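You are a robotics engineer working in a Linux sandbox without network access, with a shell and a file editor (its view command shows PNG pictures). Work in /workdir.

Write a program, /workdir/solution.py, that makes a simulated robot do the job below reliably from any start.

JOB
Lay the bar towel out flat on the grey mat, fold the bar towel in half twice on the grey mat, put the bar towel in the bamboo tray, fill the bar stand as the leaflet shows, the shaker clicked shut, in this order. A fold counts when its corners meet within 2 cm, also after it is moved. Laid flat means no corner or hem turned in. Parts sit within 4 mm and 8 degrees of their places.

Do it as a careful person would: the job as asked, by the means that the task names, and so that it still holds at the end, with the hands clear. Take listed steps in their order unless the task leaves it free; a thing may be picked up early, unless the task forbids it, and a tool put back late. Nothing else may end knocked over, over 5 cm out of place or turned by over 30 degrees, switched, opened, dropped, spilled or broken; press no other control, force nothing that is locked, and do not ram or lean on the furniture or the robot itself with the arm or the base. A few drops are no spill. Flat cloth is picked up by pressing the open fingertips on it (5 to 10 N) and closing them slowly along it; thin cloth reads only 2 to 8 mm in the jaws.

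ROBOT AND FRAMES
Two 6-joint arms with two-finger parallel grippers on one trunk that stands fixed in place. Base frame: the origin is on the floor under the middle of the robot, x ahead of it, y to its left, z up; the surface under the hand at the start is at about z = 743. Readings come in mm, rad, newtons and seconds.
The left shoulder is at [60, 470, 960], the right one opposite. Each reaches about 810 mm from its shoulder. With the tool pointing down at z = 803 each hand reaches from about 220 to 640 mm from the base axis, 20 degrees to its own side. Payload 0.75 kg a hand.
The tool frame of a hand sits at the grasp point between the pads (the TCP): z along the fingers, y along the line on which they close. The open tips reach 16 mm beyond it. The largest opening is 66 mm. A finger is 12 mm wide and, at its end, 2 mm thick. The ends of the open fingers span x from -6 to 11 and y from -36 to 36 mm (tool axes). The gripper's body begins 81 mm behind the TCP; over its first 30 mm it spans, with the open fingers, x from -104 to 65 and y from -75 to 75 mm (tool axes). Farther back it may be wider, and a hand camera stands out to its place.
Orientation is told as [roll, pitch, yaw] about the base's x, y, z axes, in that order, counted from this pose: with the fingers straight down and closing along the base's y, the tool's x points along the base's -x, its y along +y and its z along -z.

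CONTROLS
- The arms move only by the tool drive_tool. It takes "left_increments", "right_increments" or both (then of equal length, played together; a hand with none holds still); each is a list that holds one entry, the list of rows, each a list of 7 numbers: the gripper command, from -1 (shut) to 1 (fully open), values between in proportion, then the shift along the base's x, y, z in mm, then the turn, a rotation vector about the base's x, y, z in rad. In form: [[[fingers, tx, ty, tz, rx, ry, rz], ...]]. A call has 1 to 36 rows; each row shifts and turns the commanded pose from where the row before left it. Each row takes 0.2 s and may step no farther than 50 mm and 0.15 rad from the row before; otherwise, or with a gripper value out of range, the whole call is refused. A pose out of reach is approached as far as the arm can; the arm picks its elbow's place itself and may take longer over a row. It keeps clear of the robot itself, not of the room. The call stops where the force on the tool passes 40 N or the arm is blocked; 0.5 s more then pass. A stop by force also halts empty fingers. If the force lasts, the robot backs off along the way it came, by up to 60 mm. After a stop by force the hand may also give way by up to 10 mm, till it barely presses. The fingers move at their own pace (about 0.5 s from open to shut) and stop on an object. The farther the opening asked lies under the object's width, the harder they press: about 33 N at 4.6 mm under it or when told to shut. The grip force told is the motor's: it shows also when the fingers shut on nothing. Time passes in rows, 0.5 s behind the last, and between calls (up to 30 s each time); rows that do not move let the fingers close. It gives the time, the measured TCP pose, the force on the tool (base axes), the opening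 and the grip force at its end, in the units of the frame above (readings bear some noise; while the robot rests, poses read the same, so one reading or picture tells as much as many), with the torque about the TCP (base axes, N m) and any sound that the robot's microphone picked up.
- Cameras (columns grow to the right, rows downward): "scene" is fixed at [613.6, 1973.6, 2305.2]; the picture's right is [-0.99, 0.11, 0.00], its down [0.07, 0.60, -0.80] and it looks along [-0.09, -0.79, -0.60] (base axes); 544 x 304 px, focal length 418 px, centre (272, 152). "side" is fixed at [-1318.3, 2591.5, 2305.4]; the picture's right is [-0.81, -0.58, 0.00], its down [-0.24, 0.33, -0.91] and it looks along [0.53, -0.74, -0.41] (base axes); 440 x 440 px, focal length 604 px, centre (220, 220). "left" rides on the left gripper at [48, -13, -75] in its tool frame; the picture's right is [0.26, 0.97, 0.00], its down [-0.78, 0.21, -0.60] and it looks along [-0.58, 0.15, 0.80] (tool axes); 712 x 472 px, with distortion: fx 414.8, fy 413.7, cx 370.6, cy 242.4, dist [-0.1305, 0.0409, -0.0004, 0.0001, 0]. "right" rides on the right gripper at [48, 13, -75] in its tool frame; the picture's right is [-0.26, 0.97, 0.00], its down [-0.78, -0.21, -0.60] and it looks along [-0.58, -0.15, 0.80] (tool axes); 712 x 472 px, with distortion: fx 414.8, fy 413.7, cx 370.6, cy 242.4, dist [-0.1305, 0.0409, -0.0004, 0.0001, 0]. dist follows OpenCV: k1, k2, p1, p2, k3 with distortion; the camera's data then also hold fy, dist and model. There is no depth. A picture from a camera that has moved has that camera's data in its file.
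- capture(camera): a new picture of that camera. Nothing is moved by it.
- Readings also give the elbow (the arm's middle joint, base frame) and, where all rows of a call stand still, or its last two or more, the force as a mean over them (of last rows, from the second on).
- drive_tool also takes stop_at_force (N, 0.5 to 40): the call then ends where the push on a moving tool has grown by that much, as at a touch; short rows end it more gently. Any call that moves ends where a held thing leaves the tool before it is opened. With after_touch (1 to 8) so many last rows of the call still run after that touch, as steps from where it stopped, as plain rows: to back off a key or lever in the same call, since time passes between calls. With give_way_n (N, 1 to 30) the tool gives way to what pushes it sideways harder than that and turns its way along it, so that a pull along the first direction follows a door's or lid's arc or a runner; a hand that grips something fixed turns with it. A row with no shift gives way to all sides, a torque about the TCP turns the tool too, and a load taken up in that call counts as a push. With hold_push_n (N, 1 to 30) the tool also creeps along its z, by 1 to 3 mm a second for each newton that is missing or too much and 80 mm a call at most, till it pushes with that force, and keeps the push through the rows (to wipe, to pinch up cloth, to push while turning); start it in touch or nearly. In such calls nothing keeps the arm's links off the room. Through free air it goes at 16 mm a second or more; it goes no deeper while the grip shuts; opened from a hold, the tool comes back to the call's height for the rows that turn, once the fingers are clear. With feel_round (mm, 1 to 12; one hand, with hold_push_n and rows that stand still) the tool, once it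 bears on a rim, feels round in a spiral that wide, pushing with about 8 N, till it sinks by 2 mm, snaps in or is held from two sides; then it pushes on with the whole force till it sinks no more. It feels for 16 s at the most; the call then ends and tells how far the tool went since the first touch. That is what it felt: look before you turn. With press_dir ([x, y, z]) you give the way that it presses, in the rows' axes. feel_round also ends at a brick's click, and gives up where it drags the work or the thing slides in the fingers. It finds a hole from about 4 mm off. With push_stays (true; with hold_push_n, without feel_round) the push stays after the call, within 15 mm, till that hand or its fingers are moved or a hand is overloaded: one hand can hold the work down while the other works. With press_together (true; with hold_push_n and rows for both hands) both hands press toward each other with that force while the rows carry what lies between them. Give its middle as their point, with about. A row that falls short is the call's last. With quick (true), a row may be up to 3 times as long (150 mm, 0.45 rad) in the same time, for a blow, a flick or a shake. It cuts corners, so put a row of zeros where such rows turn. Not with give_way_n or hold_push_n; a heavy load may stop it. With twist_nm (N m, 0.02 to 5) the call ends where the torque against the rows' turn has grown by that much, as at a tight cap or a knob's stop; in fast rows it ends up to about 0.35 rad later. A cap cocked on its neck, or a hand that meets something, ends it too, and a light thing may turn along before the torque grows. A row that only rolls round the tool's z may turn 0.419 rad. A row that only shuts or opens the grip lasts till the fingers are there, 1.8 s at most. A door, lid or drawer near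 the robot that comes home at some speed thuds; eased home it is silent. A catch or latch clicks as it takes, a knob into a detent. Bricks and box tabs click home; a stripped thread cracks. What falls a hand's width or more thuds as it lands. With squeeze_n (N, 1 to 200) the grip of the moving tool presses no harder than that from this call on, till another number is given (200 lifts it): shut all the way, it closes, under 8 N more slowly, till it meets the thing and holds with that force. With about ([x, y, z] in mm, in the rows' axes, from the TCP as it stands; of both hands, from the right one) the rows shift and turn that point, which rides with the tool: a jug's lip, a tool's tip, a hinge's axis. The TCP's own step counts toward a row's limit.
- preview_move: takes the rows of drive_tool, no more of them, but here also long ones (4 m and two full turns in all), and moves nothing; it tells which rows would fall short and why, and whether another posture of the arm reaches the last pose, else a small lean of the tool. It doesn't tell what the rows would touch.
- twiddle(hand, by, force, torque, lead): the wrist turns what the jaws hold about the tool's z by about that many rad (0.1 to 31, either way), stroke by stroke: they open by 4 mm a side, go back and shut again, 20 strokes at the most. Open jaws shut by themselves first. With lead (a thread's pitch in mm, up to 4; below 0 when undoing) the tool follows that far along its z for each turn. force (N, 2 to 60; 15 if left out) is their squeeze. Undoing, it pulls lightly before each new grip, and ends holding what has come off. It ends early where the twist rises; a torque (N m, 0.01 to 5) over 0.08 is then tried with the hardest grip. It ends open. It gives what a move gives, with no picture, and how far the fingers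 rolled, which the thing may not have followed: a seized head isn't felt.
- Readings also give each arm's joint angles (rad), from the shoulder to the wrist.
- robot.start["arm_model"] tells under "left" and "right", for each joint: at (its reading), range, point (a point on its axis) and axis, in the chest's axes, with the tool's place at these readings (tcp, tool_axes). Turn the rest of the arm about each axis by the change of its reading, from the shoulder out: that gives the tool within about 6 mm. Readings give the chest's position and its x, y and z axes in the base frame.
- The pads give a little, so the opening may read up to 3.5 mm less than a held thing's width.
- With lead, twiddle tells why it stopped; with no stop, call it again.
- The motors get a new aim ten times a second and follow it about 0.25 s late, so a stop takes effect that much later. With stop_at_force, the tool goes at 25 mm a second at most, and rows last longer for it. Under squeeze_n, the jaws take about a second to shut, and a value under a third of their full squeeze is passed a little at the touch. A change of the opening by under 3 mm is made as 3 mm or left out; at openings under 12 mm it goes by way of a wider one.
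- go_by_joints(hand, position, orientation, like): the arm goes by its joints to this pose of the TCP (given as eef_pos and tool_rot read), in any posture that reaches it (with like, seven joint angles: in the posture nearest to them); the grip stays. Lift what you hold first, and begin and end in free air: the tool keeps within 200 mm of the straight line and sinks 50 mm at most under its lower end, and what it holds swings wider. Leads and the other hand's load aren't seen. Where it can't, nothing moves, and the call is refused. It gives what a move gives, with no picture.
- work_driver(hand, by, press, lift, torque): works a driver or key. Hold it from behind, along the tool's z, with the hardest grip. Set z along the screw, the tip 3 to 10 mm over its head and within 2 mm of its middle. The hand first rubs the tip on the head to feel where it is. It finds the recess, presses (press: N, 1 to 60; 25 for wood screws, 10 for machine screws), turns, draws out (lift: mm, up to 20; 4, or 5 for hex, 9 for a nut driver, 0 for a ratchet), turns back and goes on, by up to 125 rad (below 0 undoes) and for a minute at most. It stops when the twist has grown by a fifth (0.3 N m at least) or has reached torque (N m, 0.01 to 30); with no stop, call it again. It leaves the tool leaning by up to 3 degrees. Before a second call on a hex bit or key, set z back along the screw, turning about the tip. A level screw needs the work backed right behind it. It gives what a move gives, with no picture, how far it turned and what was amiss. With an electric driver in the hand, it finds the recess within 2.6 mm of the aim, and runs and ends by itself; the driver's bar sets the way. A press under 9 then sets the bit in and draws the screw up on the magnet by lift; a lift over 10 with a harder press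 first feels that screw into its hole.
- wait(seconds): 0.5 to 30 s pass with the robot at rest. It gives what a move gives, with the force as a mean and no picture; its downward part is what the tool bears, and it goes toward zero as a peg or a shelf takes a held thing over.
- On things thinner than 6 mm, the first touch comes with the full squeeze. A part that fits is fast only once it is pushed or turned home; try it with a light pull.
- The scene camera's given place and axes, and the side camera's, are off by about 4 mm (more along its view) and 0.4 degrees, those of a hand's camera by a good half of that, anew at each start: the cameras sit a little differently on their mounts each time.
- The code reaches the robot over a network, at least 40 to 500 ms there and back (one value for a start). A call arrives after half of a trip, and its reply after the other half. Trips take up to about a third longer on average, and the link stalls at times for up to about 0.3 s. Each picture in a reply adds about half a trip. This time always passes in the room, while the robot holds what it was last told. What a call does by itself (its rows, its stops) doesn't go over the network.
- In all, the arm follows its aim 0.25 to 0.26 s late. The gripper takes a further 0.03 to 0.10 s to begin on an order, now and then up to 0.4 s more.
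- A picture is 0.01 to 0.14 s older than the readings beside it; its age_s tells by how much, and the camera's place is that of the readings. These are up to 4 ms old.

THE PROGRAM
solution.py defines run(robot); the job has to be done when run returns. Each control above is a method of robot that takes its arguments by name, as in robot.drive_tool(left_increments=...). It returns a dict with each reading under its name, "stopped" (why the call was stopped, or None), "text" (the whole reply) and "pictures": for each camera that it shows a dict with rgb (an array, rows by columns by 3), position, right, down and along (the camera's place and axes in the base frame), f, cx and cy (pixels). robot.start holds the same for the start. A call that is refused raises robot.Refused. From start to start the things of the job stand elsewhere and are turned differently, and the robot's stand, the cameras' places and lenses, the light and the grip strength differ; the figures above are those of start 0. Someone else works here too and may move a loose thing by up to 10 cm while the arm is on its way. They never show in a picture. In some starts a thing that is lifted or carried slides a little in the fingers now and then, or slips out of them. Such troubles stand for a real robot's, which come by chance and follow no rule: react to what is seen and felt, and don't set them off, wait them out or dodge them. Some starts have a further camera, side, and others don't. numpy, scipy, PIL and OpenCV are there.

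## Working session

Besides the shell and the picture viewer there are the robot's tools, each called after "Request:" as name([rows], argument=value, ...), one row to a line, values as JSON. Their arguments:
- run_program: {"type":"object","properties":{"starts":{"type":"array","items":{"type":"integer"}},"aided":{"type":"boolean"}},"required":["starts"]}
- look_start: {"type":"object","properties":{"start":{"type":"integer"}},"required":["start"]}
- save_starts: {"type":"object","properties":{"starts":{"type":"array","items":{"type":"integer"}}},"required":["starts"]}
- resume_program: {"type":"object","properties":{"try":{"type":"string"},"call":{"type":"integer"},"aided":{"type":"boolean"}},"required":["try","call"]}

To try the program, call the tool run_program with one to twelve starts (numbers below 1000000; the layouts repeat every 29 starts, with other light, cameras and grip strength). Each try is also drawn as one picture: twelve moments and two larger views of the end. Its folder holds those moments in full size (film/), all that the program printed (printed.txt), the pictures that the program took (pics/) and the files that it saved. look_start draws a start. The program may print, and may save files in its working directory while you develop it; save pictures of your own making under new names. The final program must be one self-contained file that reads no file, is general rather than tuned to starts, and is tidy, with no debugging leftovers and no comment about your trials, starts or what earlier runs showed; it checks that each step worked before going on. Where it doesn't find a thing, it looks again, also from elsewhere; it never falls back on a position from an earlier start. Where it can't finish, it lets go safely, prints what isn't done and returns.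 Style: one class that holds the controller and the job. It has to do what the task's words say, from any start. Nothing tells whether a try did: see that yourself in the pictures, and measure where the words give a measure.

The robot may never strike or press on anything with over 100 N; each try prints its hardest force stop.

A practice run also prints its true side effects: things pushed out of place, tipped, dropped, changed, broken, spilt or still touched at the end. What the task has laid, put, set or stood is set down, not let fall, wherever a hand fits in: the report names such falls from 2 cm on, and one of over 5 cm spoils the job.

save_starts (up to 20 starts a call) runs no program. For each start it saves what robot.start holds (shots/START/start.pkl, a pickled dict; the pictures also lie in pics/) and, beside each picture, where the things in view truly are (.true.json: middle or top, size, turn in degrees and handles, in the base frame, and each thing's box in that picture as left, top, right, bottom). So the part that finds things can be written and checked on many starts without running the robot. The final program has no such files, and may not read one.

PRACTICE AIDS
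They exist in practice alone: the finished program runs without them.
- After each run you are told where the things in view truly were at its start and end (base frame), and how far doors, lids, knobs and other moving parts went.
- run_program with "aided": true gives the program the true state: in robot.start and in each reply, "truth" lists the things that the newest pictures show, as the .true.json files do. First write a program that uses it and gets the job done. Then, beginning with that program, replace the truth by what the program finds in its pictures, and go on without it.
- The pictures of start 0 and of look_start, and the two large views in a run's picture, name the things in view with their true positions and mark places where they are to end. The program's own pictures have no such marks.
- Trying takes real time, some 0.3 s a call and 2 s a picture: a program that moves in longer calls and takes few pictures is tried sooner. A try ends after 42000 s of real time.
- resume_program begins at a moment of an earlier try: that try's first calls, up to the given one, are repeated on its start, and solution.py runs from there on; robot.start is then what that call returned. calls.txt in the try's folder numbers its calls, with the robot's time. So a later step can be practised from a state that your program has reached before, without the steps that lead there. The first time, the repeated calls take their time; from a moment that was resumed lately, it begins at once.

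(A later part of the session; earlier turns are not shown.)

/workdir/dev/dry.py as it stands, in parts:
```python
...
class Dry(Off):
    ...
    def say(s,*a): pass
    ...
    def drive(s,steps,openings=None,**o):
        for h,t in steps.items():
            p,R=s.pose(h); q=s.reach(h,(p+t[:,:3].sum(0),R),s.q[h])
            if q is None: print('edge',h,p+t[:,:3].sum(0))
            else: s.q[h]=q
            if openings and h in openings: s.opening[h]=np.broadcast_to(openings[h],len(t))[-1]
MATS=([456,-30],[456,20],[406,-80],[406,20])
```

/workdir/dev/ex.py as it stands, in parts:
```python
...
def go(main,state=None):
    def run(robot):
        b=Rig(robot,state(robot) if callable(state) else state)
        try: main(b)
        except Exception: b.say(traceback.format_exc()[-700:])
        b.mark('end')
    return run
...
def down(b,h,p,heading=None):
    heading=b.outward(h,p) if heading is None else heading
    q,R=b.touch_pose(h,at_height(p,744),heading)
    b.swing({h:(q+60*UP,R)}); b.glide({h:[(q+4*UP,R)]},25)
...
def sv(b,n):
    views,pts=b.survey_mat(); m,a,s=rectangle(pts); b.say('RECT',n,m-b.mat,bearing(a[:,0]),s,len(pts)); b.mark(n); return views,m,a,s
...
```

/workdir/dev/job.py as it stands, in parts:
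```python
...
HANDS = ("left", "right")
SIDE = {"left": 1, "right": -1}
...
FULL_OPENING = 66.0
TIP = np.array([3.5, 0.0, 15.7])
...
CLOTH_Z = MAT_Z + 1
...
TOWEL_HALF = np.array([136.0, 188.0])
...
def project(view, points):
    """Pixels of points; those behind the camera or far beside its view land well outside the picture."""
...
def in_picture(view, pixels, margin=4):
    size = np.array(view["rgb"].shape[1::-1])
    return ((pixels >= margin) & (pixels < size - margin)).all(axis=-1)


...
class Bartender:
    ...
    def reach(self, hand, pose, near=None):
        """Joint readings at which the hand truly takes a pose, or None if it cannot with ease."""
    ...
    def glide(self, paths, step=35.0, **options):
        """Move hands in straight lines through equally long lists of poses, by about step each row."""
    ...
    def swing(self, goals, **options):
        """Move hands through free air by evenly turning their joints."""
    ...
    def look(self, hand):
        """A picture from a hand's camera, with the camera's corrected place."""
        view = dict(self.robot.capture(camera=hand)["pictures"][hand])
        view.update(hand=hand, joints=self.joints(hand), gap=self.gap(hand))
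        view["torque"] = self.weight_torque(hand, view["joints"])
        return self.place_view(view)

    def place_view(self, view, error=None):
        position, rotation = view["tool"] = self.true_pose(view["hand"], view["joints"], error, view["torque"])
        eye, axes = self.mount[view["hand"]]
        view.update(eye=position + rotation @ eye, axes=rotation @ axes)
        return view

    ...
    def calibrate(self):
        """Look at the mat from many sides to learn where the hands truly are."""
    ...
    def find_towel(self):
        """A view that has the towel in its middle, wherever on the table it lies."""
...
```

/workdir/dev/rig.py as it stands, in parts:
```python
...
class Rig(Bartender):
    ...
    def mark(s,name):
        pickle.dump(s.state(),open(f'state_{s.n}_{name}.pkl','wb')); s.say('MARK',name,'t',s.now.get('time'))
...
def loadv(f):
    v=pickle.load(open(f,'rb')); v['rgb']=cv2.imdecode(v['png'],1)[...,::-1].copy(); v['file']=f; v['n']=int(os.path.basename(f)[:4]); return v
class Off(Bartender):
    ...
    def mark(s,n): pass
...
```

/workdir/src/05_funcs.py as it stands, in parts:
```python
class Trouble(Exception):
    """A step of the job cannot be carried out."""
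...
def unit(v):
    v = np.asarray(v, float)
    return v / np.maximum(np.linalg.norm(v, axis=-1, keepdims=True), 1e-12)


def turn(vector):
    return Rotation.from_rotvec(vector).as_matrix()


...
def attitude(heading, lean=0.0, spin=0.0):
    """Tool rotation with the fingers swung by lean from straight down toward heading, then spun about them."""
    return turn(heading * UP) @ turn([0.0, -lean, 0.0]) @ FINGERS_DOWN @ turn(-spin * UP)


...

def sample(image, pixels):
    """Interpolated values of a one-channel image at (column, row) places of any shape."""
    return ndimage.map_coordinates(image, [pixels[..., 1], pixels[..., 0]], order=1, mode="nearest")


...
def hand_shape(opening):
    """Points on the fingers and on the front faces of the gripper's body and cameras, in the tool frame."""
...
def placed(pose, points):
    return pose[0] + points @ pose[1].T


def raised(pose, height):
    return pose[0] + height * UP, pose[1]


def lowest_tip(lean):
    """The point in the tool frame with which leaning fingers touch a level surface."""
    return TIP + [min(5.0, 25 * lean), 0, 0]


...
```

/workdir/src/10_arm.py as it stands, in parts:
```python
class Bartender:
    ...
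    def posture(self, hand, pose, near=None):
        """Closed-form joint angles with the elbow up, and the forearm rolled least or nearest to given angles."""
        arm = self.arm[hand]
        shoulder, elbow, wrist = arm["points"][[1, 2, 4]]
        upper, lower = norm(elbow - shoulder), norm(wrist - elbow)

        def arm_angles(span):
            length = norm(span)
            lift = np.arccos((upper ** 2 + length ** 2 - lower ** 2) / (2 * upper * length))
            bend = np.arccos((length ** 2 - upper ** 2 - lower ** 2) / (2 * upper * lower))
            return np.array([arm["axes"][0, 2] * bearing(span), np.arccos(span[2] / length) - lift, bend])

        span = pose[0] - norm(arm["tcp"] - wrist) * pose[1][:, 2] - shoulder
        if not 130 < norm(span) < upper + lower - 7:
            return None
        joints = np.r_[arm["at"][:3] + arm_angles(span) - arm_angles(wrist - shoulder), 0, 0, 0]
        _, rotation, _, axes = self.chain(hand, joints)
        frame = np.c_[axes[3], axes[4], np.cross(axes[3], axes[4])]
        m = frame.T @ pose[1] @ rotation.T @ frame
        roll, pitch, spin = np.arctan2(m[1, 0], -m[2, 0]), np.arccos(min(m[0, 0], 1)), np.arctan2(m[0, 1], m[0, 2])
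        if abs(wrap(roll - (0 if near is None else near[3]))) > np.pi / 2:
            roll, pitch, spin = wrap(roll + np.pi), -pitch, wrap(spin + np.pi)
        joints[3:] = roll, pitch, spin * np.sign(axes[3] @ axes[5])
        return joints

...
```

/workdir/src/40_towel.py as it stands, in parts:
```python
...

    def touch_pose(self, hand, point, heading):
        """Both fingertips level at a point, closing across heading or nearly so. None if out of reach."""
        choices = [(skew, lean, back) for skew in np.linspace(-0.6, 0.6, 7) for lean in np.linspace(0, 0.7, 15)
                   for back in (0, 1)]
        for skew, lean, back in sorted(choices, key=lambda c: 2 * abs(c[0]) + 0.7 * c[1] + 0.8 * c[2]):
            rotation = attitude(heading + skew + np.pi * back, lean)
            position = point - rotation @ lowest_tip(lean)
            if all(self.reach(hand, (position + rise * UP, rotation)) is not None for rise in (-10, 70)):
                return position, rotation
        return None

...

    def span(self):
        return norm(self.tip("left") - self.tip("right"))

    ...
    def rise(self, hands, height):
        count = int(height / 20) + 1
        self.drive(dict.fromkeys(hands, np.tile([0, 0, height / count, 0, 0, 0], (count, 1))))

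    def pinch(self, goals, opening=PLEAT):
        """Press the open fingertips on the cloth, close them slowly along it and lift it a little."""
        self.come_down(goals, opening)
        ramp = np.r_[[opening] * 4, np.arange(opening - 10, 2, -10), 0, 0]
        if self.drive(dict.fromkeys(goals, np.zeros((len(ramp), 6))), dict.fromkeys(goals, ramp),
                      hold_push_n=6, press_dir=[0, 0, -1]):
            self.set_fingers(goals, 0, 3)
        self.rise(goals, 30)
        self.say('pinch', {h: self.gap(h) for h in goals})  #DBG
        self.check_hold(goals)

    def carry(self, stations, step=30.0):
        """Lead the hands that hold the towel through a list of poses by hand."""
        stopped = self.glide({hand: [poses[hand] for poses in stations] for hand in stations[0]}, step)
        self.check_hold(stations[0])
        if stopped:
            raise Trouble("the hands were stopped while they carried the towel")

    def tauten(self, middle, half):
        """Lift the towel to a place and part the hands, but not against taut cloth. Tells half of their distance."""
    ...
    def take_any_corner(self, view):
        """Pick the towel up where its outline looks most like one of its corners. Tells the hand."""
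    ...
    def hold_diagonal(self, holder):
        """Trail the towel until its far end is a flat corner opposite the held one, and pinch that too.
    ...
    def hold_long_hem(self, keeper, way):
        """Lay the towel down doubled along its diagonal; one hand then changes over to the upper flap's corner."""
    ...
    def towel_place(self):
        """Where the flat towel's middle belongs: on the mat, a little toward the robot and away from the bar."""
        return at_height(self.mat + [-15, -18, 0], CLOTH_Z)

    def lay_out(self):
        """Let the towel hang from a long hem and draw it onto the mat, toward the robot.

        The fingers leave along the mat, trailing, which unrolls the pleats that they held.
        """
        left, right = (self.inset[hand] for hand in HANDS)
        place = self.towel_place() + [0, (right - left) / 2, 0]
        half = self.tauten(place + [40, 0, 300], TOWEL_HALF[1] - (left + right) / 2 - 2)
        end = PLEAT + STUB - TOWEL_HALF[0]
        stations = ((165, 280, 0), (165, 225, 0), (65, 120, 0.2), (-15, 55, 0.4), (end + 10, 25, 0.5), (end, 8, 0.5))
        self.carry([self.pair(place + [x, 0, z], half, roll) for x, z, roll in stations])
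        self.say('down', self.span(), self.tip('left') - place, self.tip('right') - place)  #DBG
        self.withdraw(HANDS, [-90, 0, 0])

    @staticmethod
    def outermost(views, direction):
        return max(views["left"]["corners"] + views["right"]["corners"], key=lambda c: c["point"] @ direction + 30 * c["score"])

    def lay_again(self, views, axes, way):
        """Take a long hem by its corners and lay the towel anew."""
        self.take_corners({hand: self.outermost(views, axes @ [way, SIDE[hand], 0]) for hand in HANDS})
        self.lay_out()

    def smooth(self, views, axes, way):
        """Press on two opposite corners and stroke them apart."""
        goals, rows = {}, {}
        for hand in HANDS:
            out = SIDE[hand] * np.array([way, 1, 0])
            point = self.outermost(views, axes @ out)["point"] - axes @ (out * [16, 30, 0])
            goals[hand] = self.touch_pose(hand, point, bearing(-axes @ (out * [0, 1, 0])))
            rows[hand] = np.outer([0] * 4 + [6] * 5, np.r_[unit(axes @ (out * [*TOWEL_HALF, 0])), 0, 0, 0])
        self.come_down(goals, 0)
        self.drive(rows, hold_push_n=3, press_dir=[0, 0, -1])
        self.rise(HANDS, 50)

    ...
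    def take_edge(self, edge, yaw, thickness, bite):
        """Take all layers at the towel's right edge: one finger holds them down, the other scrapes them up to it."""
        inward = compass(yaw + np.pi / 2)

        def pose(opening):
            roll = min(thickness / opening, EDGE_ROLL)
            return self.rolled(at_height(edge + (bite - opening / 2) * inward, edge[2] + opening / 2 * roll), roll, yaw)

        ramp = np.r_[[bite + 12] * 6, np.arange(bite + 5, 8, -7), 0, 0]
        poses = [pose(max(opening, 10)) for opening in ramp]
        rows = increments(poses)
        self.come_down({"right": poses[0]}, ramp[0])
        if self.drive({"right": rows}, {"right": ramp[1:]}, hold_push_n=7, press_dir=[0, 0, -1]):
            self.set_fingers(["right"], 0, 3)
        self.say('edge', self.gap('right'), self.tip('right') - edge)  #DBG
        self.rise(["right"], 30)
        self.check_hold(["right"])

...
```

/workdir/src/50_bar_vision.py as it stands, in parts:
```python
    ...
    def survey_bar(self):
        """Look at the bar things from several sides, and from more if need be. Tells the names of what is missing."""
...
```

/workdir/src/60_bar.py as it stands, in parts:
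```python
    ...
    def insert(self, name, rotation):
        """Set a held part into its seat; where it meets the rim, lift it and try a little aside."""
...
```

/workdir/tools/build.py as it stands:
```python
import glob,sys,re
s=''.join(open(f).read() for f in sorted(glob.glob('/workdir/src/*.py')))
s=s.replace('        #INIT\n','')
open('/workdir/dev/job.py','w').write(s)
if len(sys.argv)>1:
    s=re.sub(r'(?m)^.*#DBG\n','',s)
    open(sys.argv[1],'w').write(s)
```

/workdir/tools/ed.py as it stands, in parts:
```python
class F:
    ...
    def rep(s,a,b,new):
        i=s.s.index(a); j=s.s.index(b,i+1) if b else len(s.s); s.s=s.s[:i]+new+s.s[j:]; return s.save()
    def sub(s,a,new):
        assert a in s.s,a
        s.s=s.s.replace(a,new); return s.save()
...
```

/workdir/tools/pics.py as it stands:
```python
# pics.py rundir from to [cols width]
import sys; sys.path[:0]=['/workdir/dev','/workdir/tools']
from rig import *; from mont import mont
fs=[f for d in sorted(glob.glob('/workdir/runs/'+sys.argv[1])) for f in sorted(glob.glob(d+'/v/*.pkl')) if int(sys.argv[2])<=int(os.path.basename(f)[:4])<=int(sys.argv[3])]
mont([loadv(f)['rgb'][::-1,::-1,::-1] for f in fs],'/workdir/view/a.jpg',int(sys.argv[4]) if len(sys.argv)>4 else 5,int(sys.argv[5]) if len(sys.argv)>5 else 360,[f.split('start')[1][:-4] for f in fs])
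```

```bash
cd /workdir && cat tools/lay.py; python3 tools/lay.py; cat dev/dry.py | head -60; cat tools/log.sh; cat tools/ch.py
```

```text
import json,glob,os,numpy as np
def layouts():
    L={}
    for s in sorted(int(os.path.basename(p)) for p in glob.glob('/workdir/shots/*')):
        T={}
        for c in ['scene','side','left','right']:
            p=f'/workdir/shots/{s}/pics/000_{c}.true.json'
            if os.path.exists(p):
                for t in json.load(open(p))['things']: T[t['name'].split()[-1]]=t
        L[s]=T
    return L
if __name__=='__main__':
    for s,T in layouts().items():
        print(s,'mat',T['mat']['top'][:2] if 'mat' in T else None,*[f"{n}{tuple(int(x) for x in T[n]['centre'][:2])}" for n in ('stand','tin','dome','cap','jigger','bottle','muddler') if n in T],T['stand']['yaw'] if 'stand' in T else None,T['bottle']['yaw'] if 'bottle' in T else None)
0 mat [456.0, -30.0] stand(597, 416) tin(389, 514) dome(447, 260) cap(418, 361) jigger(357, 265) bottle(382, 429) muddler(327, 443) 65.0 95.0
1 mat [456.0, -30.0] stand(540, 317) tin(551, 453) dome(380, 490) cap(298, 353) jigger(271, 284) bottle(371, 284) muddler(351, 413) -4.0 106.0
2 mat [456.0, 20.0] stand(585, 359) tin(473, 456) dome(332, 303) cap(343, 389) jigger(283, 460) bottle(424, 367) muddler(399, 477) -103.0 -136.0
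3 mat [456.0, -30.0] stand(557, 428) tin(366, 462) dome(438, 319) cap(544, 309) jigger(291, 447) bottle(355, 279) muddler(297, 386) -5.0 -124.0
4 mat [406.0, 20.0] stand(532, 439) tin(321, 516) dome(423, 384) cap(534, 273) jigger(304, 293) bottle(261, 349) muddler(323, 364) -79.0 -117.0
5 mat [456.0, -30.0] stand(605, 335) tin(467, 451) dome(499, 337) cap(308, 390) jigger(337, 256) bottle(395, 447) muddler(410, 381) 99.0 121.0
6 mat [406.0, 20.0] stand(582, 407) tin(344, 326) dome(389, 539) cap(480, 283) jigger(258, 311) bottle(446, 416) muddler(310, 413) -80.0 11.0
7 mat [406.0, -30.0] stand(560, 375) tin(309, 459) dome(362, 344) cap(275, 307) jigger(305, 235) bottle(520, 221) muddler(285, 357) -62.0 57.0
8 mat [456.0, -30.0] stand(592, 238) tin(385, 305) dome(325, 478) cap(478, 338) jigger(288, 280) bottle(445, 404) muddler(355, 376) -8.0 -172.0
9 mat [456.0, -30.0] stand(623, 327) tin(477, 483) dome(427, 388) cap(484, 257) jigger(407, 300) bottle(298, 330) muddler(306, 410) -71.0 -141.0
10 mat [456.0, -30.0] stand(593, 341) tin(478, 426) dome(440, 265) cap(333, 210) jigger(294, 503) bottle(360, 346) muddler(344, 284) -101.0 105.0
11 mat [456.0, -30.0] stand(594, 351) tin(416, 327) dome(419, 497) cap(416, 228) jigger(312, 456) bottle(401, 407) muddler(285, 332) -60.0 -33.0
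12 mat [406.0, 20.0] stand(589, 363) tin(474, 308) dome(389, 466) cap(304, 512) jigger(275, 578) bottle(359, 334) muddler(289, 446) -87.0 52.0
13 mat [456.0, 20.0] stand(582, 377) tin(398, 517) dome(404, 315) cap(319, 321) jigger(259, 232) bottle(332, 388) muddler(344, 451) 119.0 -63.0
14 mat [456.0, -30.0] stand(602, 329) tin(352, 472) dome(453, 393) cap(294, 359) jigger(411, 286) bottle(337, 249) muddler(358, 394) 58.0 -60.0
15 mat [406.0, -80.0] stand(551, 321) tin(409, 382) dome(340, 218) jigger(336, 318) bottle(276, 428) muddler(407, 236) -87.0 -103.0
16 mat [456.0, -30.0] stand(570, 348) tin(422, 498) dome(305, 320) cap(438, 417) jigger(288, 229) bottle(410, 276) muddler(383, 361) -85.0 -48.0
17 mat [406.0, -30.0] stand(532, 350) tin(287, 490) dome(379, 497) cap(394, 255) jigger(262, 321) bottle(359, 367) muddler(225, 385) -72.0 -136.0
18 mat [456.0, -30.0] stand(605, 379) tin(408, 406) dome(477, 312) cap(290, 464) jigger(378, 308) bottle(387, 232) muddler(298, 314) -107.0 80.0
19 mat [456.0, -30.0] stand(569, 314) tin(406, 412) dome(424, 258) cap(333, 317) jigger(331, 254) bottle(531, 510) muddler(314, 373) 117.0 -176.0
from rig import *
class Dry(Off):
    def __init__(s,f='/workdir/runs/018_start0',mat=None):
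        super().__init__(f); s.inset={}
        if mat: s.mat=at_height(mat,743)
        s.q={h:s.reach(h,s.resting_pose(h)) for h in HANDS}; s.rows=0
    def joints(s,h): return s.q[h]
    def gap(s,h): return max(3,s.opening[h])
    def force(s,h): return np.zeros(3)
    def say(s,*a): pass
    def follow(s,tracks,**o):
        for h,t in tracks.items():
            d=np.abs(np.diff(np.r_[[s.q[h]],t],axis=0)).max()
            if d>0.45: print('jump',h,round(d,2),s.pose(h)[0])
            s.q[h]=t[-1]
        s.rows+=len(t)
    def drive(s,steps,openings=None,**o):
        for h,t in steps.items():
            p,R=s.pose(h); q=s.reach(h,(p+t[:,:3].sum(0),R),s.q[h])
            if q is None: print('edge',h,p+t[:,:3].sum(0))
            else: s.q[h]=q
            if openings and h in openings: s.opening[h]=np.broadcast_to(openings[h],len(t))[-1]
MATS=([456,-30],[456,20],[406,-80],[406,20])
for d in /workdir/runs/$1_start*; do echo "== ${d##*start}"; grep -h -E "$2|Trouble:|Error" $d/out.txt | sed 's/np.float64//g; s/array//g; s/  */ /g' | cut -c1-${3:-140}; done
# ch.py cols width half run_S:n,n ... top-down crops
import sys; sys.path[:0]=['/workdir/dev','/workdir/tools']
from tw import *
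ims=[];L=[]; H=int(sys.argv[3])
for a in sys.argv[4:]:
    r,ns=a.split(':'); r=r.replace('_','_start')
    for d in sorted(glob.glob('/workdir/runs/'+r)):
        b=Off(d); fs=sorted(glob.glob(d+'/v/*'))
        for n in map(int,ns.split(',')):
            for f in ([fs[n]] if n<0 else glob.glob(f'{d}/v/{n:04d}*')):
                v=b.see_towel(loadv(f)); im=draw(b,v,(H,H))
                if im is not None: ims.append(im); L.append(f.split('runs/')[1][:-4].replace('_start','_').replace('/v/',' '))
mont(ims,'/workdir/view/a.jpg',int(sys.argv[1]),int(sys.argv[2]),L)
```

```bash
cd /workdir && cat runs/029_start13/out.txt | cut -c1-200 | tail -40; cat runs/029_start1/out.txt | cut -c1-200 | tail -22
```

```text
[110] pinch {'left': 2.0}
[119] end len 388.38 score -1.51 stripes [-0.4  0.9  0. ]
[119]    TRUE [[-44, 110, 1], [-65, 201, 136], [-70, -2, 1], [-100, -187, 2]] 0.39 894.0 
[119] corners {'right': (array([ 355.3, -163.9,  744. ]), np.float64(-1.51))}
[124] pinch {'right': 3.0}
[124] way -1
[126] taut 368.57 372
[131] flap right [-1.2 -3.6 -0.4  1. ]
[131]    TRUE [[-86, 22, 12], [127, 159, 10], [-56, -157, 1], [99, -253, 24]] 0.5 793.0 
[131] MARK W t 258.8
[131] corners {'left': (array([369.6,  38.6, 744. ]), np.float64(0.53))}
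[136] pinch {'left': 2.8}
[138] taut 307.98 314.2
[139] down 309.49 [-72.5 154.8  13.2] [ -72.3 -154.7   11.4]
[144]    TRUE [[-81, 171, 1], [134, 151, 1], [64, -219, 1], [-172, -163, 3]] 0.81 771.0 
[144] RECT l1 [ -7.3 -12.    1. ] -0.19 [233.1 349.2] 78970
[144] MARK l1 t 291.0
[144] corners {'left': (array([589.2, 173. , 744. ]), np.float64(0.69)), 'right': (array([ 522.2, -199. ,  744. ]), np.float64(0.8))}
[150] pinch {'left': 2.8, 'right': 2.6}
[152] taut 347.0 346.0
[153] down 341.65 [-73.9 171.3  10.3] [ -71.2 -170.4    9.9]
[158]    TRUE [[134, 172, 1], [-71, 166, 3], [-66, -198, 2], [139, -204, 4]] 0.86 755.0 
[158] RECT l2 [ 20.9 -12.8   1. ] 0.02 [237.1 364.5] 86467
[158] MARK l2 t 320.5
[163] pinch {'left': 2.3, 'right': 2.3}
[169]    TRUE [[-16, 165, 3], [16, 169, 1], [19, -208, 1], [-12, -206, 6]] 0.55 757.0 
[169] RECT f1 [-52.  -19.9   1. ] 0.01 [152.9 363.5] 55329
[169] MARK f1 t 350.2
[173] edge 6.1 [ 2.3 27.   3.1]
[177] left end [493.7  38.5 748. ] [347.9  44.6 748. ]
[177]    TRUE [[6, 15, 3], [39, 18, 1], [15, -343, 69], [-16, -345, 68]] 0.54 812.0 
[179] flipped [ 0.3  2.5 16.1] [ 20.4   0.5 -97.9]
[184]    TRUE [[6, 13, 3], [39, 16, 1], [43, -10, 2], [10, 3, 4]] 0.29 770.0 
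[184] RECT f2 [-36.5 -74.    1. ] -0.02 [153.2 185.1] 28321
[184] MARK f2 t 383.8
[186] tray 0.69874424 [ 392.4 -386.5  746. ] 0.03
[190] edge 8.1 [ 2.5 26.   2.7]
[196] tray 0.7531727 [ 392.4 -386.5  746. ] 0.03
[196]    TRUE [[-11, -301, 6], [24, -304, 4], [29, -345, 5], [-9, -326, 7]] 0.31 769.0 
[196] MARK end t 415.0
[108] pinch {'left': 2.3, 'right': 2.3}
[110] taut 342.04 346.0
[111] down 343.81 [-71.7 170.   14.6] [ -72.8 -173.7    9.7]
[116]    TRUE [[-72, 168, 3], [137, 166, 1], [138, -205, 1], [-68, -203, 11]] 0.9 754.0 
[116] RECT l2 [ 20.4 -20.    1. ] 0.0 [241.7 373.4] 90371
[116] MARK l2 t 193.4
[121] pinch {'left': 2.6, 'right': 2.3}
[127]    TRUE [[19, 169, 1], [-12, 167, 3], [-13, -205, 2], [16, -205, 9]] 0.57 753.0 
[127] RECT f1 [-50.1 -17.9   1. ] -0.0 [154.3 368.6] 56756
[127] MARK f1 t 219.9
[131] edge 4.6 [ 2.4 31.4  1.2]
[135] left end [482.9 -40.  748. ] [334.4 -33.4 748. ]
[135]    TRUE [[30, -14, 1], [-1, -15, 3], [-16, -355, 65], [10, -365, 60]] 0.52 821.0 
[137] flipped [-0.1  6.4 21.3] [ 20.6 -36.3 -90.9]
[142]    TRUE [[30, -14, 1], [-1, -15, 3], [-1, -5, 7], [34, -13, 2]] 0.29 759.0 
[142] RECT f2 [ -42.9 -100.     1. ] -0.02 [154.1 183.4] 28246
[142] MARK f2 t 249.5
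[144] tray 0.69556016 [ 388.3 -441.   746. ] -0.05
[148] edge 8.6 [-0.  25.7  1.8]
[154] tray 0.82341886 [ 388.3 -441.   746. ] -0.05
[154]    TRUE [[21, -324, 4], [-11, -322, 6], [-11, -316, 11], [27, -334, 4]] 0.29 767.0 
[154] MARK end t 276.9
```

```bash
cd /workdir && cat tools/ed.py && python3 - <<'E'
import sys; sys.path.insert(0,'tools')
from ed import F
f=F('src/05_funcs.py')
f.sub('TIP + [min(5.0, 25 * lean), 0, 0]','TIP + [np.clip(25 * lean, -5, 5), 0, 0]')
E
git status 2>/dev/null | head -3; ls; ls dev; grep -n "lowest_tip" -A3 src/05_funcs.py
```

```text
class F:
    def __init__(s,p): s.p='/workdir/src/'+p; s.s=open(s.p).read()
    def rep(s,a,b,new):
        i=s.s.index(a); j=s.s.index(b,i+1) if b else len(s.s); s.s=s.s[:i]+new+s.s[j:]; return s.save()
    def sub(s,a,new):
        assert a in s.s,a
        s.s=s.s.replace(a,new); return s.save()
    def save(s): open(s.p,'w').write(s.s); return s
dev
pics
runs
shots
solution.py
src
start0
tools
view
__pycache__
b0.py
bar1.py
bar2.py
dry.py
ex.py
job.py
rig.py
v0.py
221:def lowest_tip(lean):
222-    """The point in the tool frame with which leaning fingers touch a level surface."""
223-    return TIP + [min(5.0, 25 * lean), 0, 0]
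224-Traceback (most recent call last):
  File "<stdin>", line 3, in <module>
  File "/workdir/tools/ed.py", line 2, in __init__
    def __init__(s,p): s.p='/workdir/src/'+p; s.s=open(s.p).read()
                                                  ~~~~^^^^^
FileNotFoundError: [Errno 2] No such file or directory: '/workdir/src/src/05_funcs.py'
```

```bash
cd /workdir && python3 - <<'E'
import sys; sys.path.insert(0,'tools')
from ed import F
F('05_funcs.py').sub('TIP + [min(5.0, 25 * lean), 0, 0]','TIP + [np.clip(25 * lean, -5, 5), 0, 0]')
f=F('40_towel.py')
f.rep('    def touch_pose(','    def span(','''    def first_clear(self, hand, poses, rises):
        """The first of several poses that is in reach, also some way up and down, and clear of the bar parts."""
        best, most, shape = None, -np.inf, hand_shape(FULL_OPENING)
        for pose in poses:
            if all(self.reach(hand, raised(pose, rise)) is not None for rise in rises):
                room = self.room(placed(pose, shape))
                if room > 12:
                    return pose
                if room > most + 1:
                    best, most = pose, room
        return best

    def touch_pose(self, hand, point, heading):
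        """Both fingertips level at a point, closing across heading or nearly so. None if out of reach."""
        choices = sorted((2 * abs(skew) + 0.7 * abs(lean) + 0.8 * back, heading + skew + np.pi * back, lean)
                         for skew in np.linspace(-0.6, 0.6, 7) for lean in np.linspace(-0.4, 0.7, 23) for back in (0, 1))
        return self.first_clear(hand, ((point - attitude(way, lean) @ lowest_tip(lean), attitude(way, lean))
                                       for _, way, lean in choices), (-10, 70))

    def pair(self, middle, half, roll=0.0):
        """Poses that face each other with the fingertips on either side of a point, tipped as far as need be."""
        poses = {}
        for hand in HANDS:
            axis = unit([-SIDE[hand], -np.clip((middle[2] - CLOTH_Z - 20) / 40, 0, 2), 0])
            rotations = [turn(tilt * axis) @ turn([0, -roll, 0]) @ attitude(-SIDE[hand] * np.pi / 2, 0.1)
                         for tilt in sorted(np.arange(-0.4, 1.5, 0.05), key=abs)]
            tip = middle + [0, SIDE[hand] * half, 0]
            poses[hand] = self.first_clear(hand, [(tip - rotation @ TIP, rotation) for rotation in rotations], (-5, 12))
            if poses[hand] is None:
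                raise Trouble("the towel is out of reach")
        return poses

''')
f.rep('    def lay_out(','    @staticmethod\n    def outermost','''    def lay_out(self):
        """Let the towel hang from a long hem and draw it onto the mat, toward the robot.

        The fingers wipe on along the mat as they open, which unrolls the pleats that they held.
        """
        left, right = (self.inset[hand] for hand in HANDS)
        place = self.towel_place() + [0, (right - left) / 2, 0]
        half = self.tauten(place + [40, 0, 300], TOWEL_HALF[1] - (left + right) / 2 - 2)
        stations = ((155, 280, 0), (155, 225, 0), (55, 120, 0.2), (-25, 55, 0.3), (-72, 22, 0.1), (-84, 7, -0.05))
        self.carry([self.pair(place + [x, 0, z], half, roll) for x, z, roll in stations])
        self.say('down', self.span(), self.tip('left') - place, self.tip('right') - place)  #DBG
        self.drive(dict.fromkeys(HANDS, np.zeros((5, 6))), dict.fromkeys(HANDS, [0, 0, 0, 16, 16]), **pressing(3))
        self.say('pressed', self.tip('left') - place, self.tip('right') - place); self.look('left'); self.look('right')  #DBG
        stations = [self.pair(place + [x, 0, 3], half, -0.05) for x in (-112, -140, -168)]
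        self.glide({hand: [poses[hand] for poses in stations] for hand in HANDS}, 8, **pressing(3))
        self.say('wiped', self.tip('left') - place, self.tip('right') - place, self.now['stopped']); self.look('left'); self.look('right')  #DBG
        self.rise(HANDS, 50)

''')
f.sub(',\n                      hold_push_n=6, press_dir=[0, 0, -1]):',', **pressing(6)):').sub('hold_push_n=3, press_dir=[0, 0, -1]','**pressing(3)').sub('hold_push_n=7, press_dir=[0, 0, -1]','**pressing(7)')
F('05_funcs.py').sub('def sample(image','''def pressing(force):
    """The options of a move during which the tool presses down."""
    return {"hold_push_n": force, "press_dir": [0, 0, -1]}


def sample(image''')
E
python3 tools/build.py
cat > solution.py <<'E'
import sys; sys.path.insert(0,'/workdir/dev')
from ex import *
def main(b):
    b.calibrate(); b.say(b.survey_bar()); b.mark('cal')
    b.hold_long_hem(*b.hold_diagonal(b.take_any_corner(b.find_towel())))
    b.lay_out()
    views,m,a,s=sv(b,'l1')
    b.lay_again(views,a,1)
    views,m,a,s=sv(b,'l2')
run=go(main)
E
cat > /tmp/d.py <<'E'
import sys; sys.path.insert(0,'/workdir/dev')
from dry import *
for m in MATS:
    b=Dry(mat=m); b.parts={'muddler':b.mat+[-197,212,-3],'bottle':b.mat+[110,250,-3]}; b.look=lambda h:0
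    b.inset={'left':13,'right':13}
    t=time.time()
    b.swing({h:b.touch_pose(h,b.mat+[85,SIDE[h]*170-18,1],-SIDE[h]*np.pi/2) for h in HANDS}); print(b.pose('left')[1][:,2]*100)
    b.lay_out(); print(m,time.time()-t,b.pose('left')[1][:,2]*100,b.room(placed(raised(b.pose('left'),-50),hand_shape(16))))
E
python3 /tmp/d.py
```

```text
[  0.  -14.9 -98.9]
[456, -30] 0.3829526901245117 [ -5.   29.5 -95.4] 10.879219309444448
[   0.   -0. -100.]
[456, 20] 0.34806156158447266 [ -5.   29.5 -95.4] 10.881162725146911
[  0.   -5.  -99.9]
[406, -80] 0.3521444797515869 [ -5.   29.5 -95.4] 10.878715569366115
[   0.   -0. -100.]
[406, 20] 0.3328580856323242 [ -5.   29.5 -95.4] 10.883519217195474
```

```bash
cd /workdir && python3 - <<'E'
import sys; sys.path.insert(0,'tools')
from ed import F
F('10_arm.py').sub('< upper + lower - 7:','< upper + lower - (7 if near is None else 2):')
E
python3 tools/build.py
```

```text
(no output)
```

Request:
run_program(starts=[0,2,5,7,13,15], aided=true)

```text
start 0: the program ran to its end; ended at 293 s after 128 calls; force stops 0; side effects: none; picture: runs/040_start0/film.png
truly, at the start (base frame, mm): bar towel middle [674.0, -397.0, 763.0], its own corners [[721.0, -451.0, 752.0], [776.0, -385.0, 743.0], [745.0, -347.0, 758.0], [612.0, -490.0, 741.0]], 19% lying open; grey mat top [456.0, -30.0, 743.0], turned -90.0 degrees; towel tray top [392.0, -413.0, 746.0], turned -86.0 degrees; bamboo bar stand middle [597.0, 416.0, 755.0], turned 65.0 degrees; gold shaker tin middle [389.0, 514.0, 790.0], turned -4.0 degrees; gold jigger middle [357.0, 265.0, 777.0], turned -46.0 degrees; small bitters bottle middle [382.0, 429.0, 785.0], turned 95.0 degrees; wooden muddler middle [327.0, 443.0, 802.0], turned -121.0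 degrees; gold strainer dome middle [447.0, 260.0, 764.0], turned -162.0 degrees; gold shaker cap middle [418.0, 361.0, 751.0], turned 12.0 degrees
truly, at the end (base frame, mm): bar towel middle [396.0, -66.0, 746.0], its own corners [[284.0, 113.0, 764.0], [524.0, 109.0, 744.0], [508.0, -262.0, 742.0], [306.0, -231.0, 749.0]], 82% lying open; grey mat top [456.0, -30.0, 743.0], turned -90.0 degrees; towel tray top [392.0, -413.0, 746.0], turned -86.0 degrees; bamboo bar stand middle [597.0, 416.0, 755.0], turned 65.0 degrees; gold shaker tin middle [389.0, 514.0, 790.0], turned -4.0 degrees; gold jigger middle [357.0, 265.0, 777.0], turned -46.0 degrees; small bitters bottle middle [382.0, 429.0, 785.0], turned 95.0 degrees; wooden muddler middle [327.0, 443.0, 802.0], turned -121.0 degrees; gold strainer dome middle [447.0, 260.0, 764.0], turned -162.0 degrees; gold shaker cap middle [418.0, 361.0, 751.0], turned 12.0 degrees; bamboo tray middle [392.0, -413.0, 751.0], turned -86.0 degrees

start 2: the program ran to its end; ended at 302 s after 144 calls; force stops 0; side effects: none; picture: runs/040_start2/film.png
truly, at the start (base frame, mm): bar towel middle [650.0, -303.0, 761.0], its own corners [[672.0, -366.0, 741.0], [760.0, -320.0, 753.0], [725.0, -247.0, 741.0], [558.0, -358.0, 741.0]], 18% lying open; grey mat top [456.0, 20.0, 743.0], turned -90.0 degrees; towel tray top [409.0, -406.0, 746.0], turned -90.0 degrees; bamboo bar stand middle [585.0, 359.0, 755.0], turned -103.0 degrees; gold shaker tin middle [473.0, 456.0, 790.0], turned 80.0 degrees; gold jigger middle [283.0, 460.0, 777.0], turned -109.0 degrees; small bitters bottle middle [424.0, 367.0, 785.0], turned -136.0 degrees; wooden muddler middle [399.0, 477.0, 802.0], turned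 -111.0 degrees; gold strainer dome middle [332.0, 303.0, 764.0], turned 111.0 degrees; gold shaker cap middle [343.0, 389.0, 751.0], turned 114.0 degrees; bamboo tray middle [409.0, -406.0, 751.0], turned -90.0 degrees
truly, at the end (base frame, mm): bar towel middle [387.0, 1.0, 745.0], its own corners [[301.0, 183.0, 746.0], [513.0, 191.0, 744.0], [513.0, -185.0, 744.0], [305.0, -183.0, 748.0]], 85% lying open; grey mat top [456.0, 20.0, 743.0], turned -90.0 degrees; towel tray top [409.0, -406.0, 746.0], turned -90.0 degrees; bamboo bar stand middle [585.0, 359.0, 755.0], turned -103.0 degrees; gold shaker tin middle [473.0, 456.0, 790.0], turned 80.0 degrees; gold jigger middle [283.0, 460.0, 777.0], turned -109.0 degrees; small bitters bottle middle [424.0, 367.0, 785.0], turned -136.0 degrees; wooden muddler middle [399.0, 477.0, 802.0], turned -111.0 degrees; gold strainer dome middle [332.0, 303.0, 764.0], turned 111.0 degrees; gold shaker cap middle [343.0, 389.0, 751.0], turned 114.0 degrees; bamboo tray middle [409.0, -406.0, 751.0], turned -90.0 degrees

start 5: the program ran to its end; ended at 350 s after 168 calls; force stops 0; side effects: none; picture: runs/040_start5/film.png
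truly, at the start (base frame, mm): bar towel middle [648.0, -414.0, 763.0], its own corners [[668.0, -487.0, 741.0], [753.0, -436.0, 752.0], [682.0, -336.0, 747.0], [584.0, -461.0, 741.0]], 17% lying open; grey mat top [456.0, -30.0, 743.0], turned -90.0 degrees; towel tray top [393.0, -449.0, 746.0], turned -91.0 degrees; bamboo bar stand middle [605.0, 335.0, 755.0], turned 99.0 degrees; gold shaker tin middle [467.0, 451.0, 790.0], turned -12.0 degrees; gold jigger middle [337.0, 256.0, 777.0], turned -60.0 degrees; small bitters bottle middle [395.0, 447.0, 785.0], turned 121.0 degrees; wooden muddler middle [410.0, 381.0, 802.0], turned -84.0 degrees; gold strainer dome middle [499.0, 337.0, 764.0], turned -81.0 degrees; gold shaker cap middle [308.0, 390.0, 751.0], turned 180.0 degrees; bamboo tray middle [393.0, -449.0, 751.0], turned -91.0 degrees
truly, at the end (base frame, mm): bar towel middle [434.0, -13.0, 749.0], its own corners [[503.0, 192.0, 744.0], [307.0, 137.0, 749.0], [328.0, -183.0, 758.0], [588.0, -162.0, 744.0]], 80% lying open; grey mat top [456.0, -30.0, 743.0], turned -90.0 degrees; towel tray top [393.0, -449.0, 746.0], turned -91.0 degrees; bamboo bar stand middle [605.0, 335.0, 755.0], turned 99.0 degrees; gold shaker tin middle [467.0, 451.0, 790.0], turned -12.0 degrees; gold jigger middle [337.0, 256.0, 777.0], turned -60.0 degrees; small bitters bottle middle [395.0, 447.0, 785.0], turned 121.0 degrees; wooden muddler middle [410.0, 381.0, 802.0], turned -84.0 degrees; gold strainer dome middle [499.0, 337.0, 764.0], turned -81.0 degrees; gold shaker cap middle [308.0, 390.0, 751.0], turned 180.0 degrees; bamboo tray middle [393.0, -449.0, 751.0], turned -91.0 degrees

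start 7: the program ran to its end; ended at 237 s after 132 calls; force stops 0; side effects: none; picture: runs/040_start7/film.png
truly, at the start (base frame, mm): bar towel middle [628.0, -363.0, 759.0], its own corners [[649.0, -423.0, 741.0], [735.0, -376.0, 762.0], [731.0, -336.0, 753.0], [536.0, -448.0, 741.0]], 22% lying open; grey mat top [406.0, -30.0, 743.0], turned -90.0 degrees; towel tray top [331.0, -431.0, 746.0], turned -87.0 degrees; bamboo bar stand middle [560.0, 375.0, 755.0], turned -62.0 degrees; gold shaker tin middle [309.0, 459.0, 790.0], turned 8.0 degrees; gold jigger middle [305.0, 235.0, 777.0], turned 109.0 degrees; small bitters bottle middle [520.0, 221.0, 785.0], turned 57.0 degrees; wooden muddler middle [285.0, 357.0, 802.0], turned -82.0 degrees; gold strainer dome middle [362.0, 344.0, 764.0], turned -34.0 degrees; gold shaker cap middle [275.0, 307.0, 751.0], turned -90.0 degrees; bamboo tray middle [331.0, -431.0, 751.0], turned -87.0 degrees
truly, at the end (base frame, mm): bar towel middle [340.0, -47.0, 745.0], its own corners [[253.0, 133.0, 746.0], [463.0, 140.0, 744.0], [465.0, -235.0, 744.0], [255.0, -226.0, 750.0]], 84% lying open; grey mat top [406.0, -30.0, 743.0], turned -90.0 degrees; towel tray top [331.0, -431.0, 746.0], turned -87.0 degrees; bamboo bar stand middle [560.0, 375.0, 755.0], turned -62.0 degrees; gold shaker tin middle [309.0, 459.0, 790.0], turned 8.0 degrees; gold jigger middle [305.0, 235.0, 777.0], turned 109.0 degrees; small bitters bottle middle [520.0, 221.0, 785.0], turned 57.0 degrees; wooden muddler middle [285.0, 357.0, 802.0], turned -82.0 degrees; gold strainer dome middle [362.0, 344.0, 764.0], turned -34.0 degrees; gold shaker cap middle [275.0, 307.0, 751.0], turned -90.0 degrees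; bamboo tray middle [331.0, -431.0, 751.0], turned -87.0 degrees

start 13: the program ran to its end; ended at 327 s after 140 calls; force stops 0; side effects: none; picture: runs/040_start13/film.png
truly, at the start (base frame, mm): bar towel middle [665.0, -334.0, 757.0], its own corners [[665.0, -408.0, 741.0], [767.0, -387.0, 762.0], [779.0, -312.0, 741.0], [558.0, -383.0, 741.0]], 22% lying open; grey mat top [456.0, 20.0, 743.0], turned -90.0 degrees; towel tray top [392.0, -389.0, 746.0], turned -89.0 degrees; bamboo bar stand middle [582.0, 377.0, 755.0], turned 119.0 degrees; gold shaker tin middle [398.0, 517.0, 790.0], turned -94.0 degrees; gold jigger middle [259.0, 232.0, 777.0], turned 132.0 degrees; small bitters bottle middle [332.0, 388.0, 785.0], turned -63.0 degrees; wooden muddler middle [344.0, 451.0, 802.0], turned -79.0 degrees; gold strainer dome middle [404.0, 315.0, 764.0], turned 91.0 degrees; gold shaker cap middle [319.0, 321.0, 751.0], turned 10.0 degrees; bamboo tray middle [392.0, -389.0, 751.0], turned -89.0 degrees
truly, at the end (base frame, mm): bar towel middle [384.0, -2.0, 745.0], its own corners [[301.0, 184.0, 745.0], [512.0, 185.0, 744.0], [509.0, -190.0, 744.0], [302.0, -183.0, 750.0]], 83% lying open; grey mat top [456.0, 20.0, 743.0], turned -90.0 degrees; towel tray top [392.0, -389.0, 746.0], turned -89.0 degrees; bamboo bar stand middle [582.0, 377.0, 755.0], turned 119.0 degrees; gold shaker tin middle [398.0, 517.0, 790.0], turned -94.0 degrees; gold jigger middle [259.0, 232.0, 777.0], turned 132.0 degrees; small bitters bottle middle [332.0, 388.0, 785.0], turned -63.0 degrees; wooden muddler middle [344.0, 451.0, 802.0], turned -79.0 degrees; gold strainer dome middle [404.0, 315.0, 764.0], turned 91.0 degrees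; gold shaker cap middle [319.0, 321.0, 751.0], turned 10.0 degrees; bamboo tray middle [392.0, -389.0, 751.0], turned -89.0 degrees

start 15: the program ran to its end; ended at 220 s after 126 calls; force stops 0; side effects: none; picture: runs/040_start15/film.png
truly, at the start (base frame, mm): bar towel middle [577.0, -488.0, 761.0], its own corners [[611.0, -560.0, 741.0], [681.0, -503.0, 741.0], [658.0, -450.0, 742.0], [511.0, -578.0, 741.0]], 20% lying open; grey mat top [406.0, -80.0, 743.0], turned -90.0 degrees; towel tray top [356.0, -472.0, 746.0], turned -91.0 degrees; bamboo bar stand middle [551.0, 321.0, 755.0], turned -87.0 degrees; gold shaker tin middle [409.0, 382.0, 790.0], turned -158.0 degrees; gold jigger middle [336.0, 318.0, 777.0], turned 172.0 degrees; small bitters bottle middle [276.0, 428.0, 785.0], turned -103.0 degrees; wooden muddler middle [407.0, 236.0, 802.0], turned -87.0 degrees; gold strainer dome middle [340.0, 218.0, 764.0], turned 91.0 degrees; bamboo tray middle [356.0, -472.0, 751.0], turned -91.0 degrees
truly, at the end (base frame, mm): bar towel middle [340.0, -99.0, 745.0], its own corners [[258.0, 86.0, 745.0], [469.0, 87.0, 744.0], [462.0, -289.0, 744.0], [255.0, -282.0, 746.0]], 85% lying open; grey mat top [406.0, -80.0, 743.0], turned -90.0 degrees; towel tray top [356.0, -472.0, 746.0], turned -91.0 degrees; bamboo bar stand middle [551.0, 321.0, 755.0], turned -87.0 degrees; gold shaker tin middle [409.0, 382.0, 790.0], turned -158.0 degrees; gold jigger middle [336.0, 318.0, 777.0], turned 172.0 degrees; small bitters bottle middle [276.0, 428.0, 785.0], turned -103.0 degrees; wooden muddler middle [407.0, 236.0, 802.0], turned -87.0 degrees; gold strainer dome middle [340.0, 218.0, 764.0], turned 91.0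 degrees; gold shaker cap middle [236.0, 205.0, 751.0], turned -177.0 degrees; bamboo tray middle [356.0, -472.0, 751.0], turned -91.0 degrees
```

```bash
cd /workdir; bash tools/log.sh 040 'down|pressed|wiped|RECT' | head -30; ls runs/040_start2/v | tail -12; python3 tools/pics.py '040_start2' 133 144 3 1500
```

```text
== 0
[98] down 341.28 [-84.2 171.3 7.7] [ -80.5 -169.9 5.1]
[99] pressed [-84.6 171.4 3.4] [ -81. -169.2 2.5]
[102] wiped [-156.5 167.4 2.8] [-157.5 -167.6 2.3] None
[108] RECT l1 [-54.3 -17.3 1. ] -0.01 [234.4 365.8] 83747
[118] down 305.81 [-80.3 153.1 5.7] [ -79.1 -152.7 4.1]
[119] pressed [-80.4 153.6 2.6] [ -79.7 -152.3 2.8]
[122] wiped [-156.1 152.1 1.9] [-157.6 -152. 2.1] None
[128] RECT l2 [-48.8 -40.5 1. ] 0.0 [239.4 354.1] 81938
== 13
[112] down 344.51 [-80.1 171.8 4.2] [ -80.7 -172.7 5.9]
[113] pressed [-81.4 171.4 4.3] [ -81.7 -172.4 3.4]
[116] wiped [-155.8 167.5 3.8] [-157. -166.5 2.9] None
[122] RECT l1 [-56.9 -20. 1. ] -0.0 [234.7 366.6] 83714
[130] down 341.61 [-80.8 171.2 7.2] [ -79.3 -170.4 4.7]
[131] pressed [-81.3 171.3 3.8] [ -80.6 -169.5 3.1]
[134] wiped [-155.8 167.4 3.8] [-156.8 -167.1 2.9] None
[140] RECT l2 [-57.7 -22.2 1. ] -0.01 [232.1 370.5] 83430
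== 15
[98] down 341.42 [-79.8 169.7 4.5] [ -80.1 -171.8 2.7]
[99] pressed [-81.3 169.1 3.1] [ -82.4 -171.7 2.4]
[102] wiped [-156.6 168.6 3.2] [-156.2 -166.4 1.9] None
[108] RECT l1 [-58.7 -21.8 1. ] -0.04 [260. 364.] 93867
[116] down 340.06 [-82.3 169.1 6.5] [ -80.4 -170.9 2.6]
[117] pressed [-83.2 169.4 3.4] [ -82.3 -171. 2. ]
[120] wiped [-157.5 166.6 3.8] [-156.2 -166.7 1.5] None
[126] RECT l2 [-54.6 -21.3 1. ] -0.01 [234.9 367.3] 85849
== 2
[116] down 313.18 [-78.4 157. 6. ] [ -79. -156.2 4.1]
[117] pressed [-79.2 157. 1.4] [ -79.6 -155.7 3. ]
0118_left.pkl
0119_right.pkl
0121_left.pkl
0122_right.pkl
0125_left.pkl
0126_right.pkl
0136_left.pkl
0137_right.pkl
0139_left.pkl
0140_right.pkl
0143_left.pkl
0144_right.pkl
```

View /workdir/view/a.jpg

```text
read_image /workdir/view/a.jpg failed: ret.returncode=1, ret.stderr=b'convert: the picture is 4500x1988 pixels; each side may be at most 4096\n'
```

```bash
cd /workdir && python3 tools/pics.py '040_start2' 133 144 3 560
```

```text
(no output)
```

View /workdir/view/a.jpg

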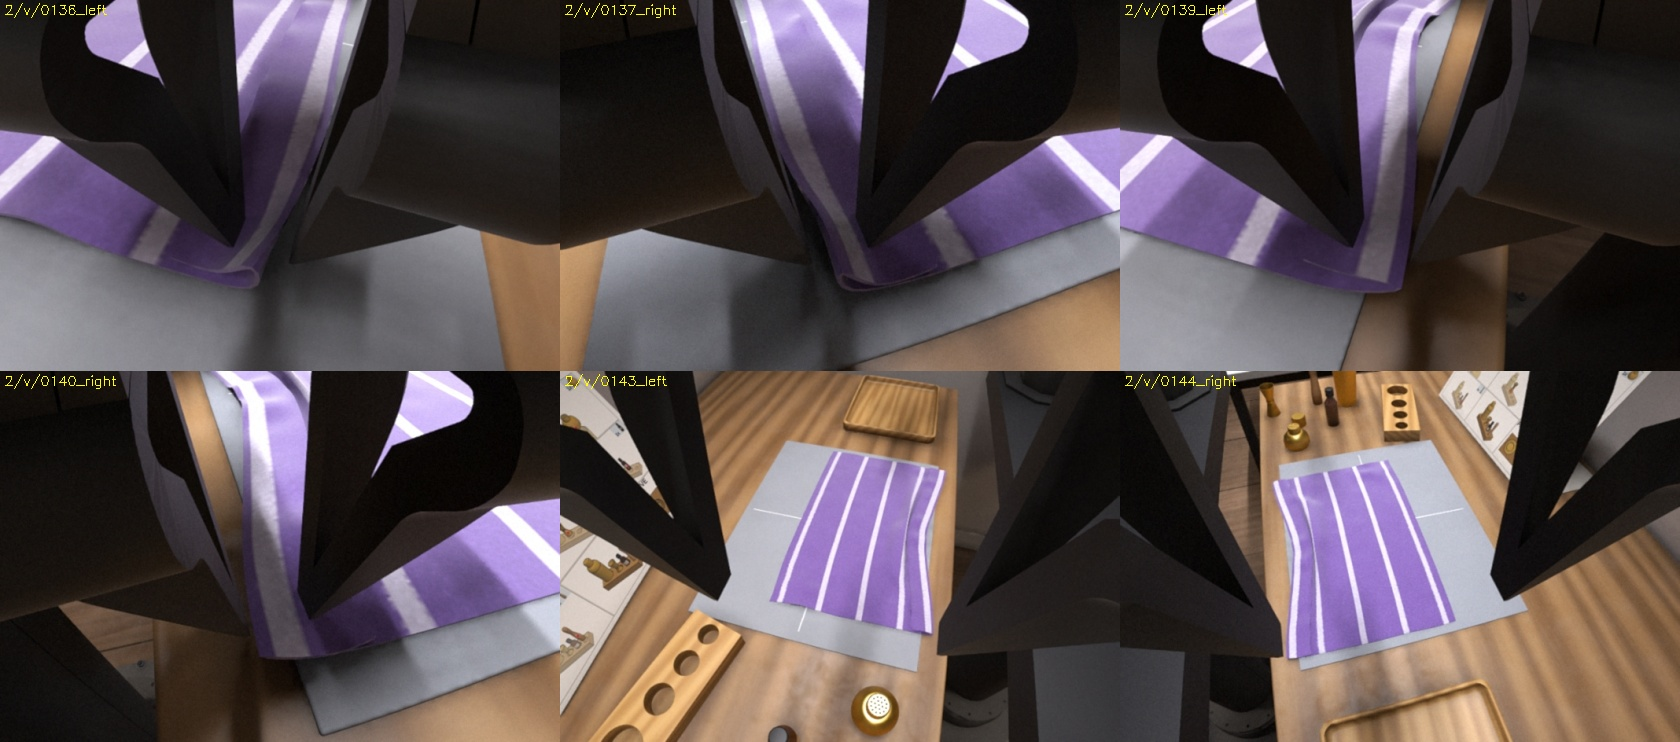

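```bash
cd /workdir && cat > /tmp/e.py <<'E'
import sys; sys.path.insert(0,'/workdir/dev')
from rig import *
seen=set()
for d in sorted(glob.glob('/workdir/runs/040_*')+glob.glob('/workdir/runs/03[789]_*')):
    s=int(d.split('start')[1])
    if s in seen: continue
    seen.add(s)
    try: b=Off(d)
    except Exception: continue
    out=[]
    fs=sorted(glob.glob(d+'/v/*'))
    for f in (fs[2],fs[14]):
        v=b.place_view(loadv(f))
        for y in (-100,0,100):
            xs=np.arange(-178,-300,-1.0); P=np.array([b.mat+[x,y,-3] for x in xs]); px=project(v,P)
            r=sample(v['rgb'][...,0].astype(float),px); ok=in_picture(v,px)&(sample(b.finger_shadow[v['hand']].astype(float),px)<0.1)
            g=np.where(ok[2:]&ok[:-2],r[:-2]-r[2:],0)
            out.append(int(xs[g.argmax()+1]) if g.max()>15 else None)
    print(s,b.mat,out)
E
python3 /tmp/e.py
```

```text
0 [456.8 -30.2 743. ] [None, None, -232, -284, None, None]
1 [453.6 -28.1 743. ] [None, None, -293, -287, None, None]
10 [449.2 -29.7 743. ] [None, None, -294, -279, None, None]
11 [457.  -30.1 743. ] [None, None, -230, -285, None, None]
12 [413.6  22.2 743. ] [None, None, -224, -224, None, None]
13 [456.2  21.2 743. ] [None, None, -236, -291, None, None]
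15 [404.  -73.2 743. ] [None, None, -210, -208, None, None]
3 [455.4 -28.3 743. ] [None, None, None, -281, None, None]
4 [402.8  12.7 743. ] [None, None, None, -210, None, None]
6 [405.1  19.2 743. ] [None, None, -208, -209, None, None]
7 [405.9 -28.2 743. ] [None, None, None, None, None, None]
8 [463.1 -36.  743. ] [None, None, -207, -282, None, None]
9 [467.4 -31.  743. ] [None, None, -207, -208, None, None]
14 [453. -25. 743.] [None, None, -210, None, None, None]
17 [410.3 -28.5 743. ] [None, None, -211, -207, None, None]
2 [459.9  17.1 743. ] [None, None, -286, -292, None, None]
5 [455.6 -32.6 743. ] [None, None, -289, -285, None, None]
```

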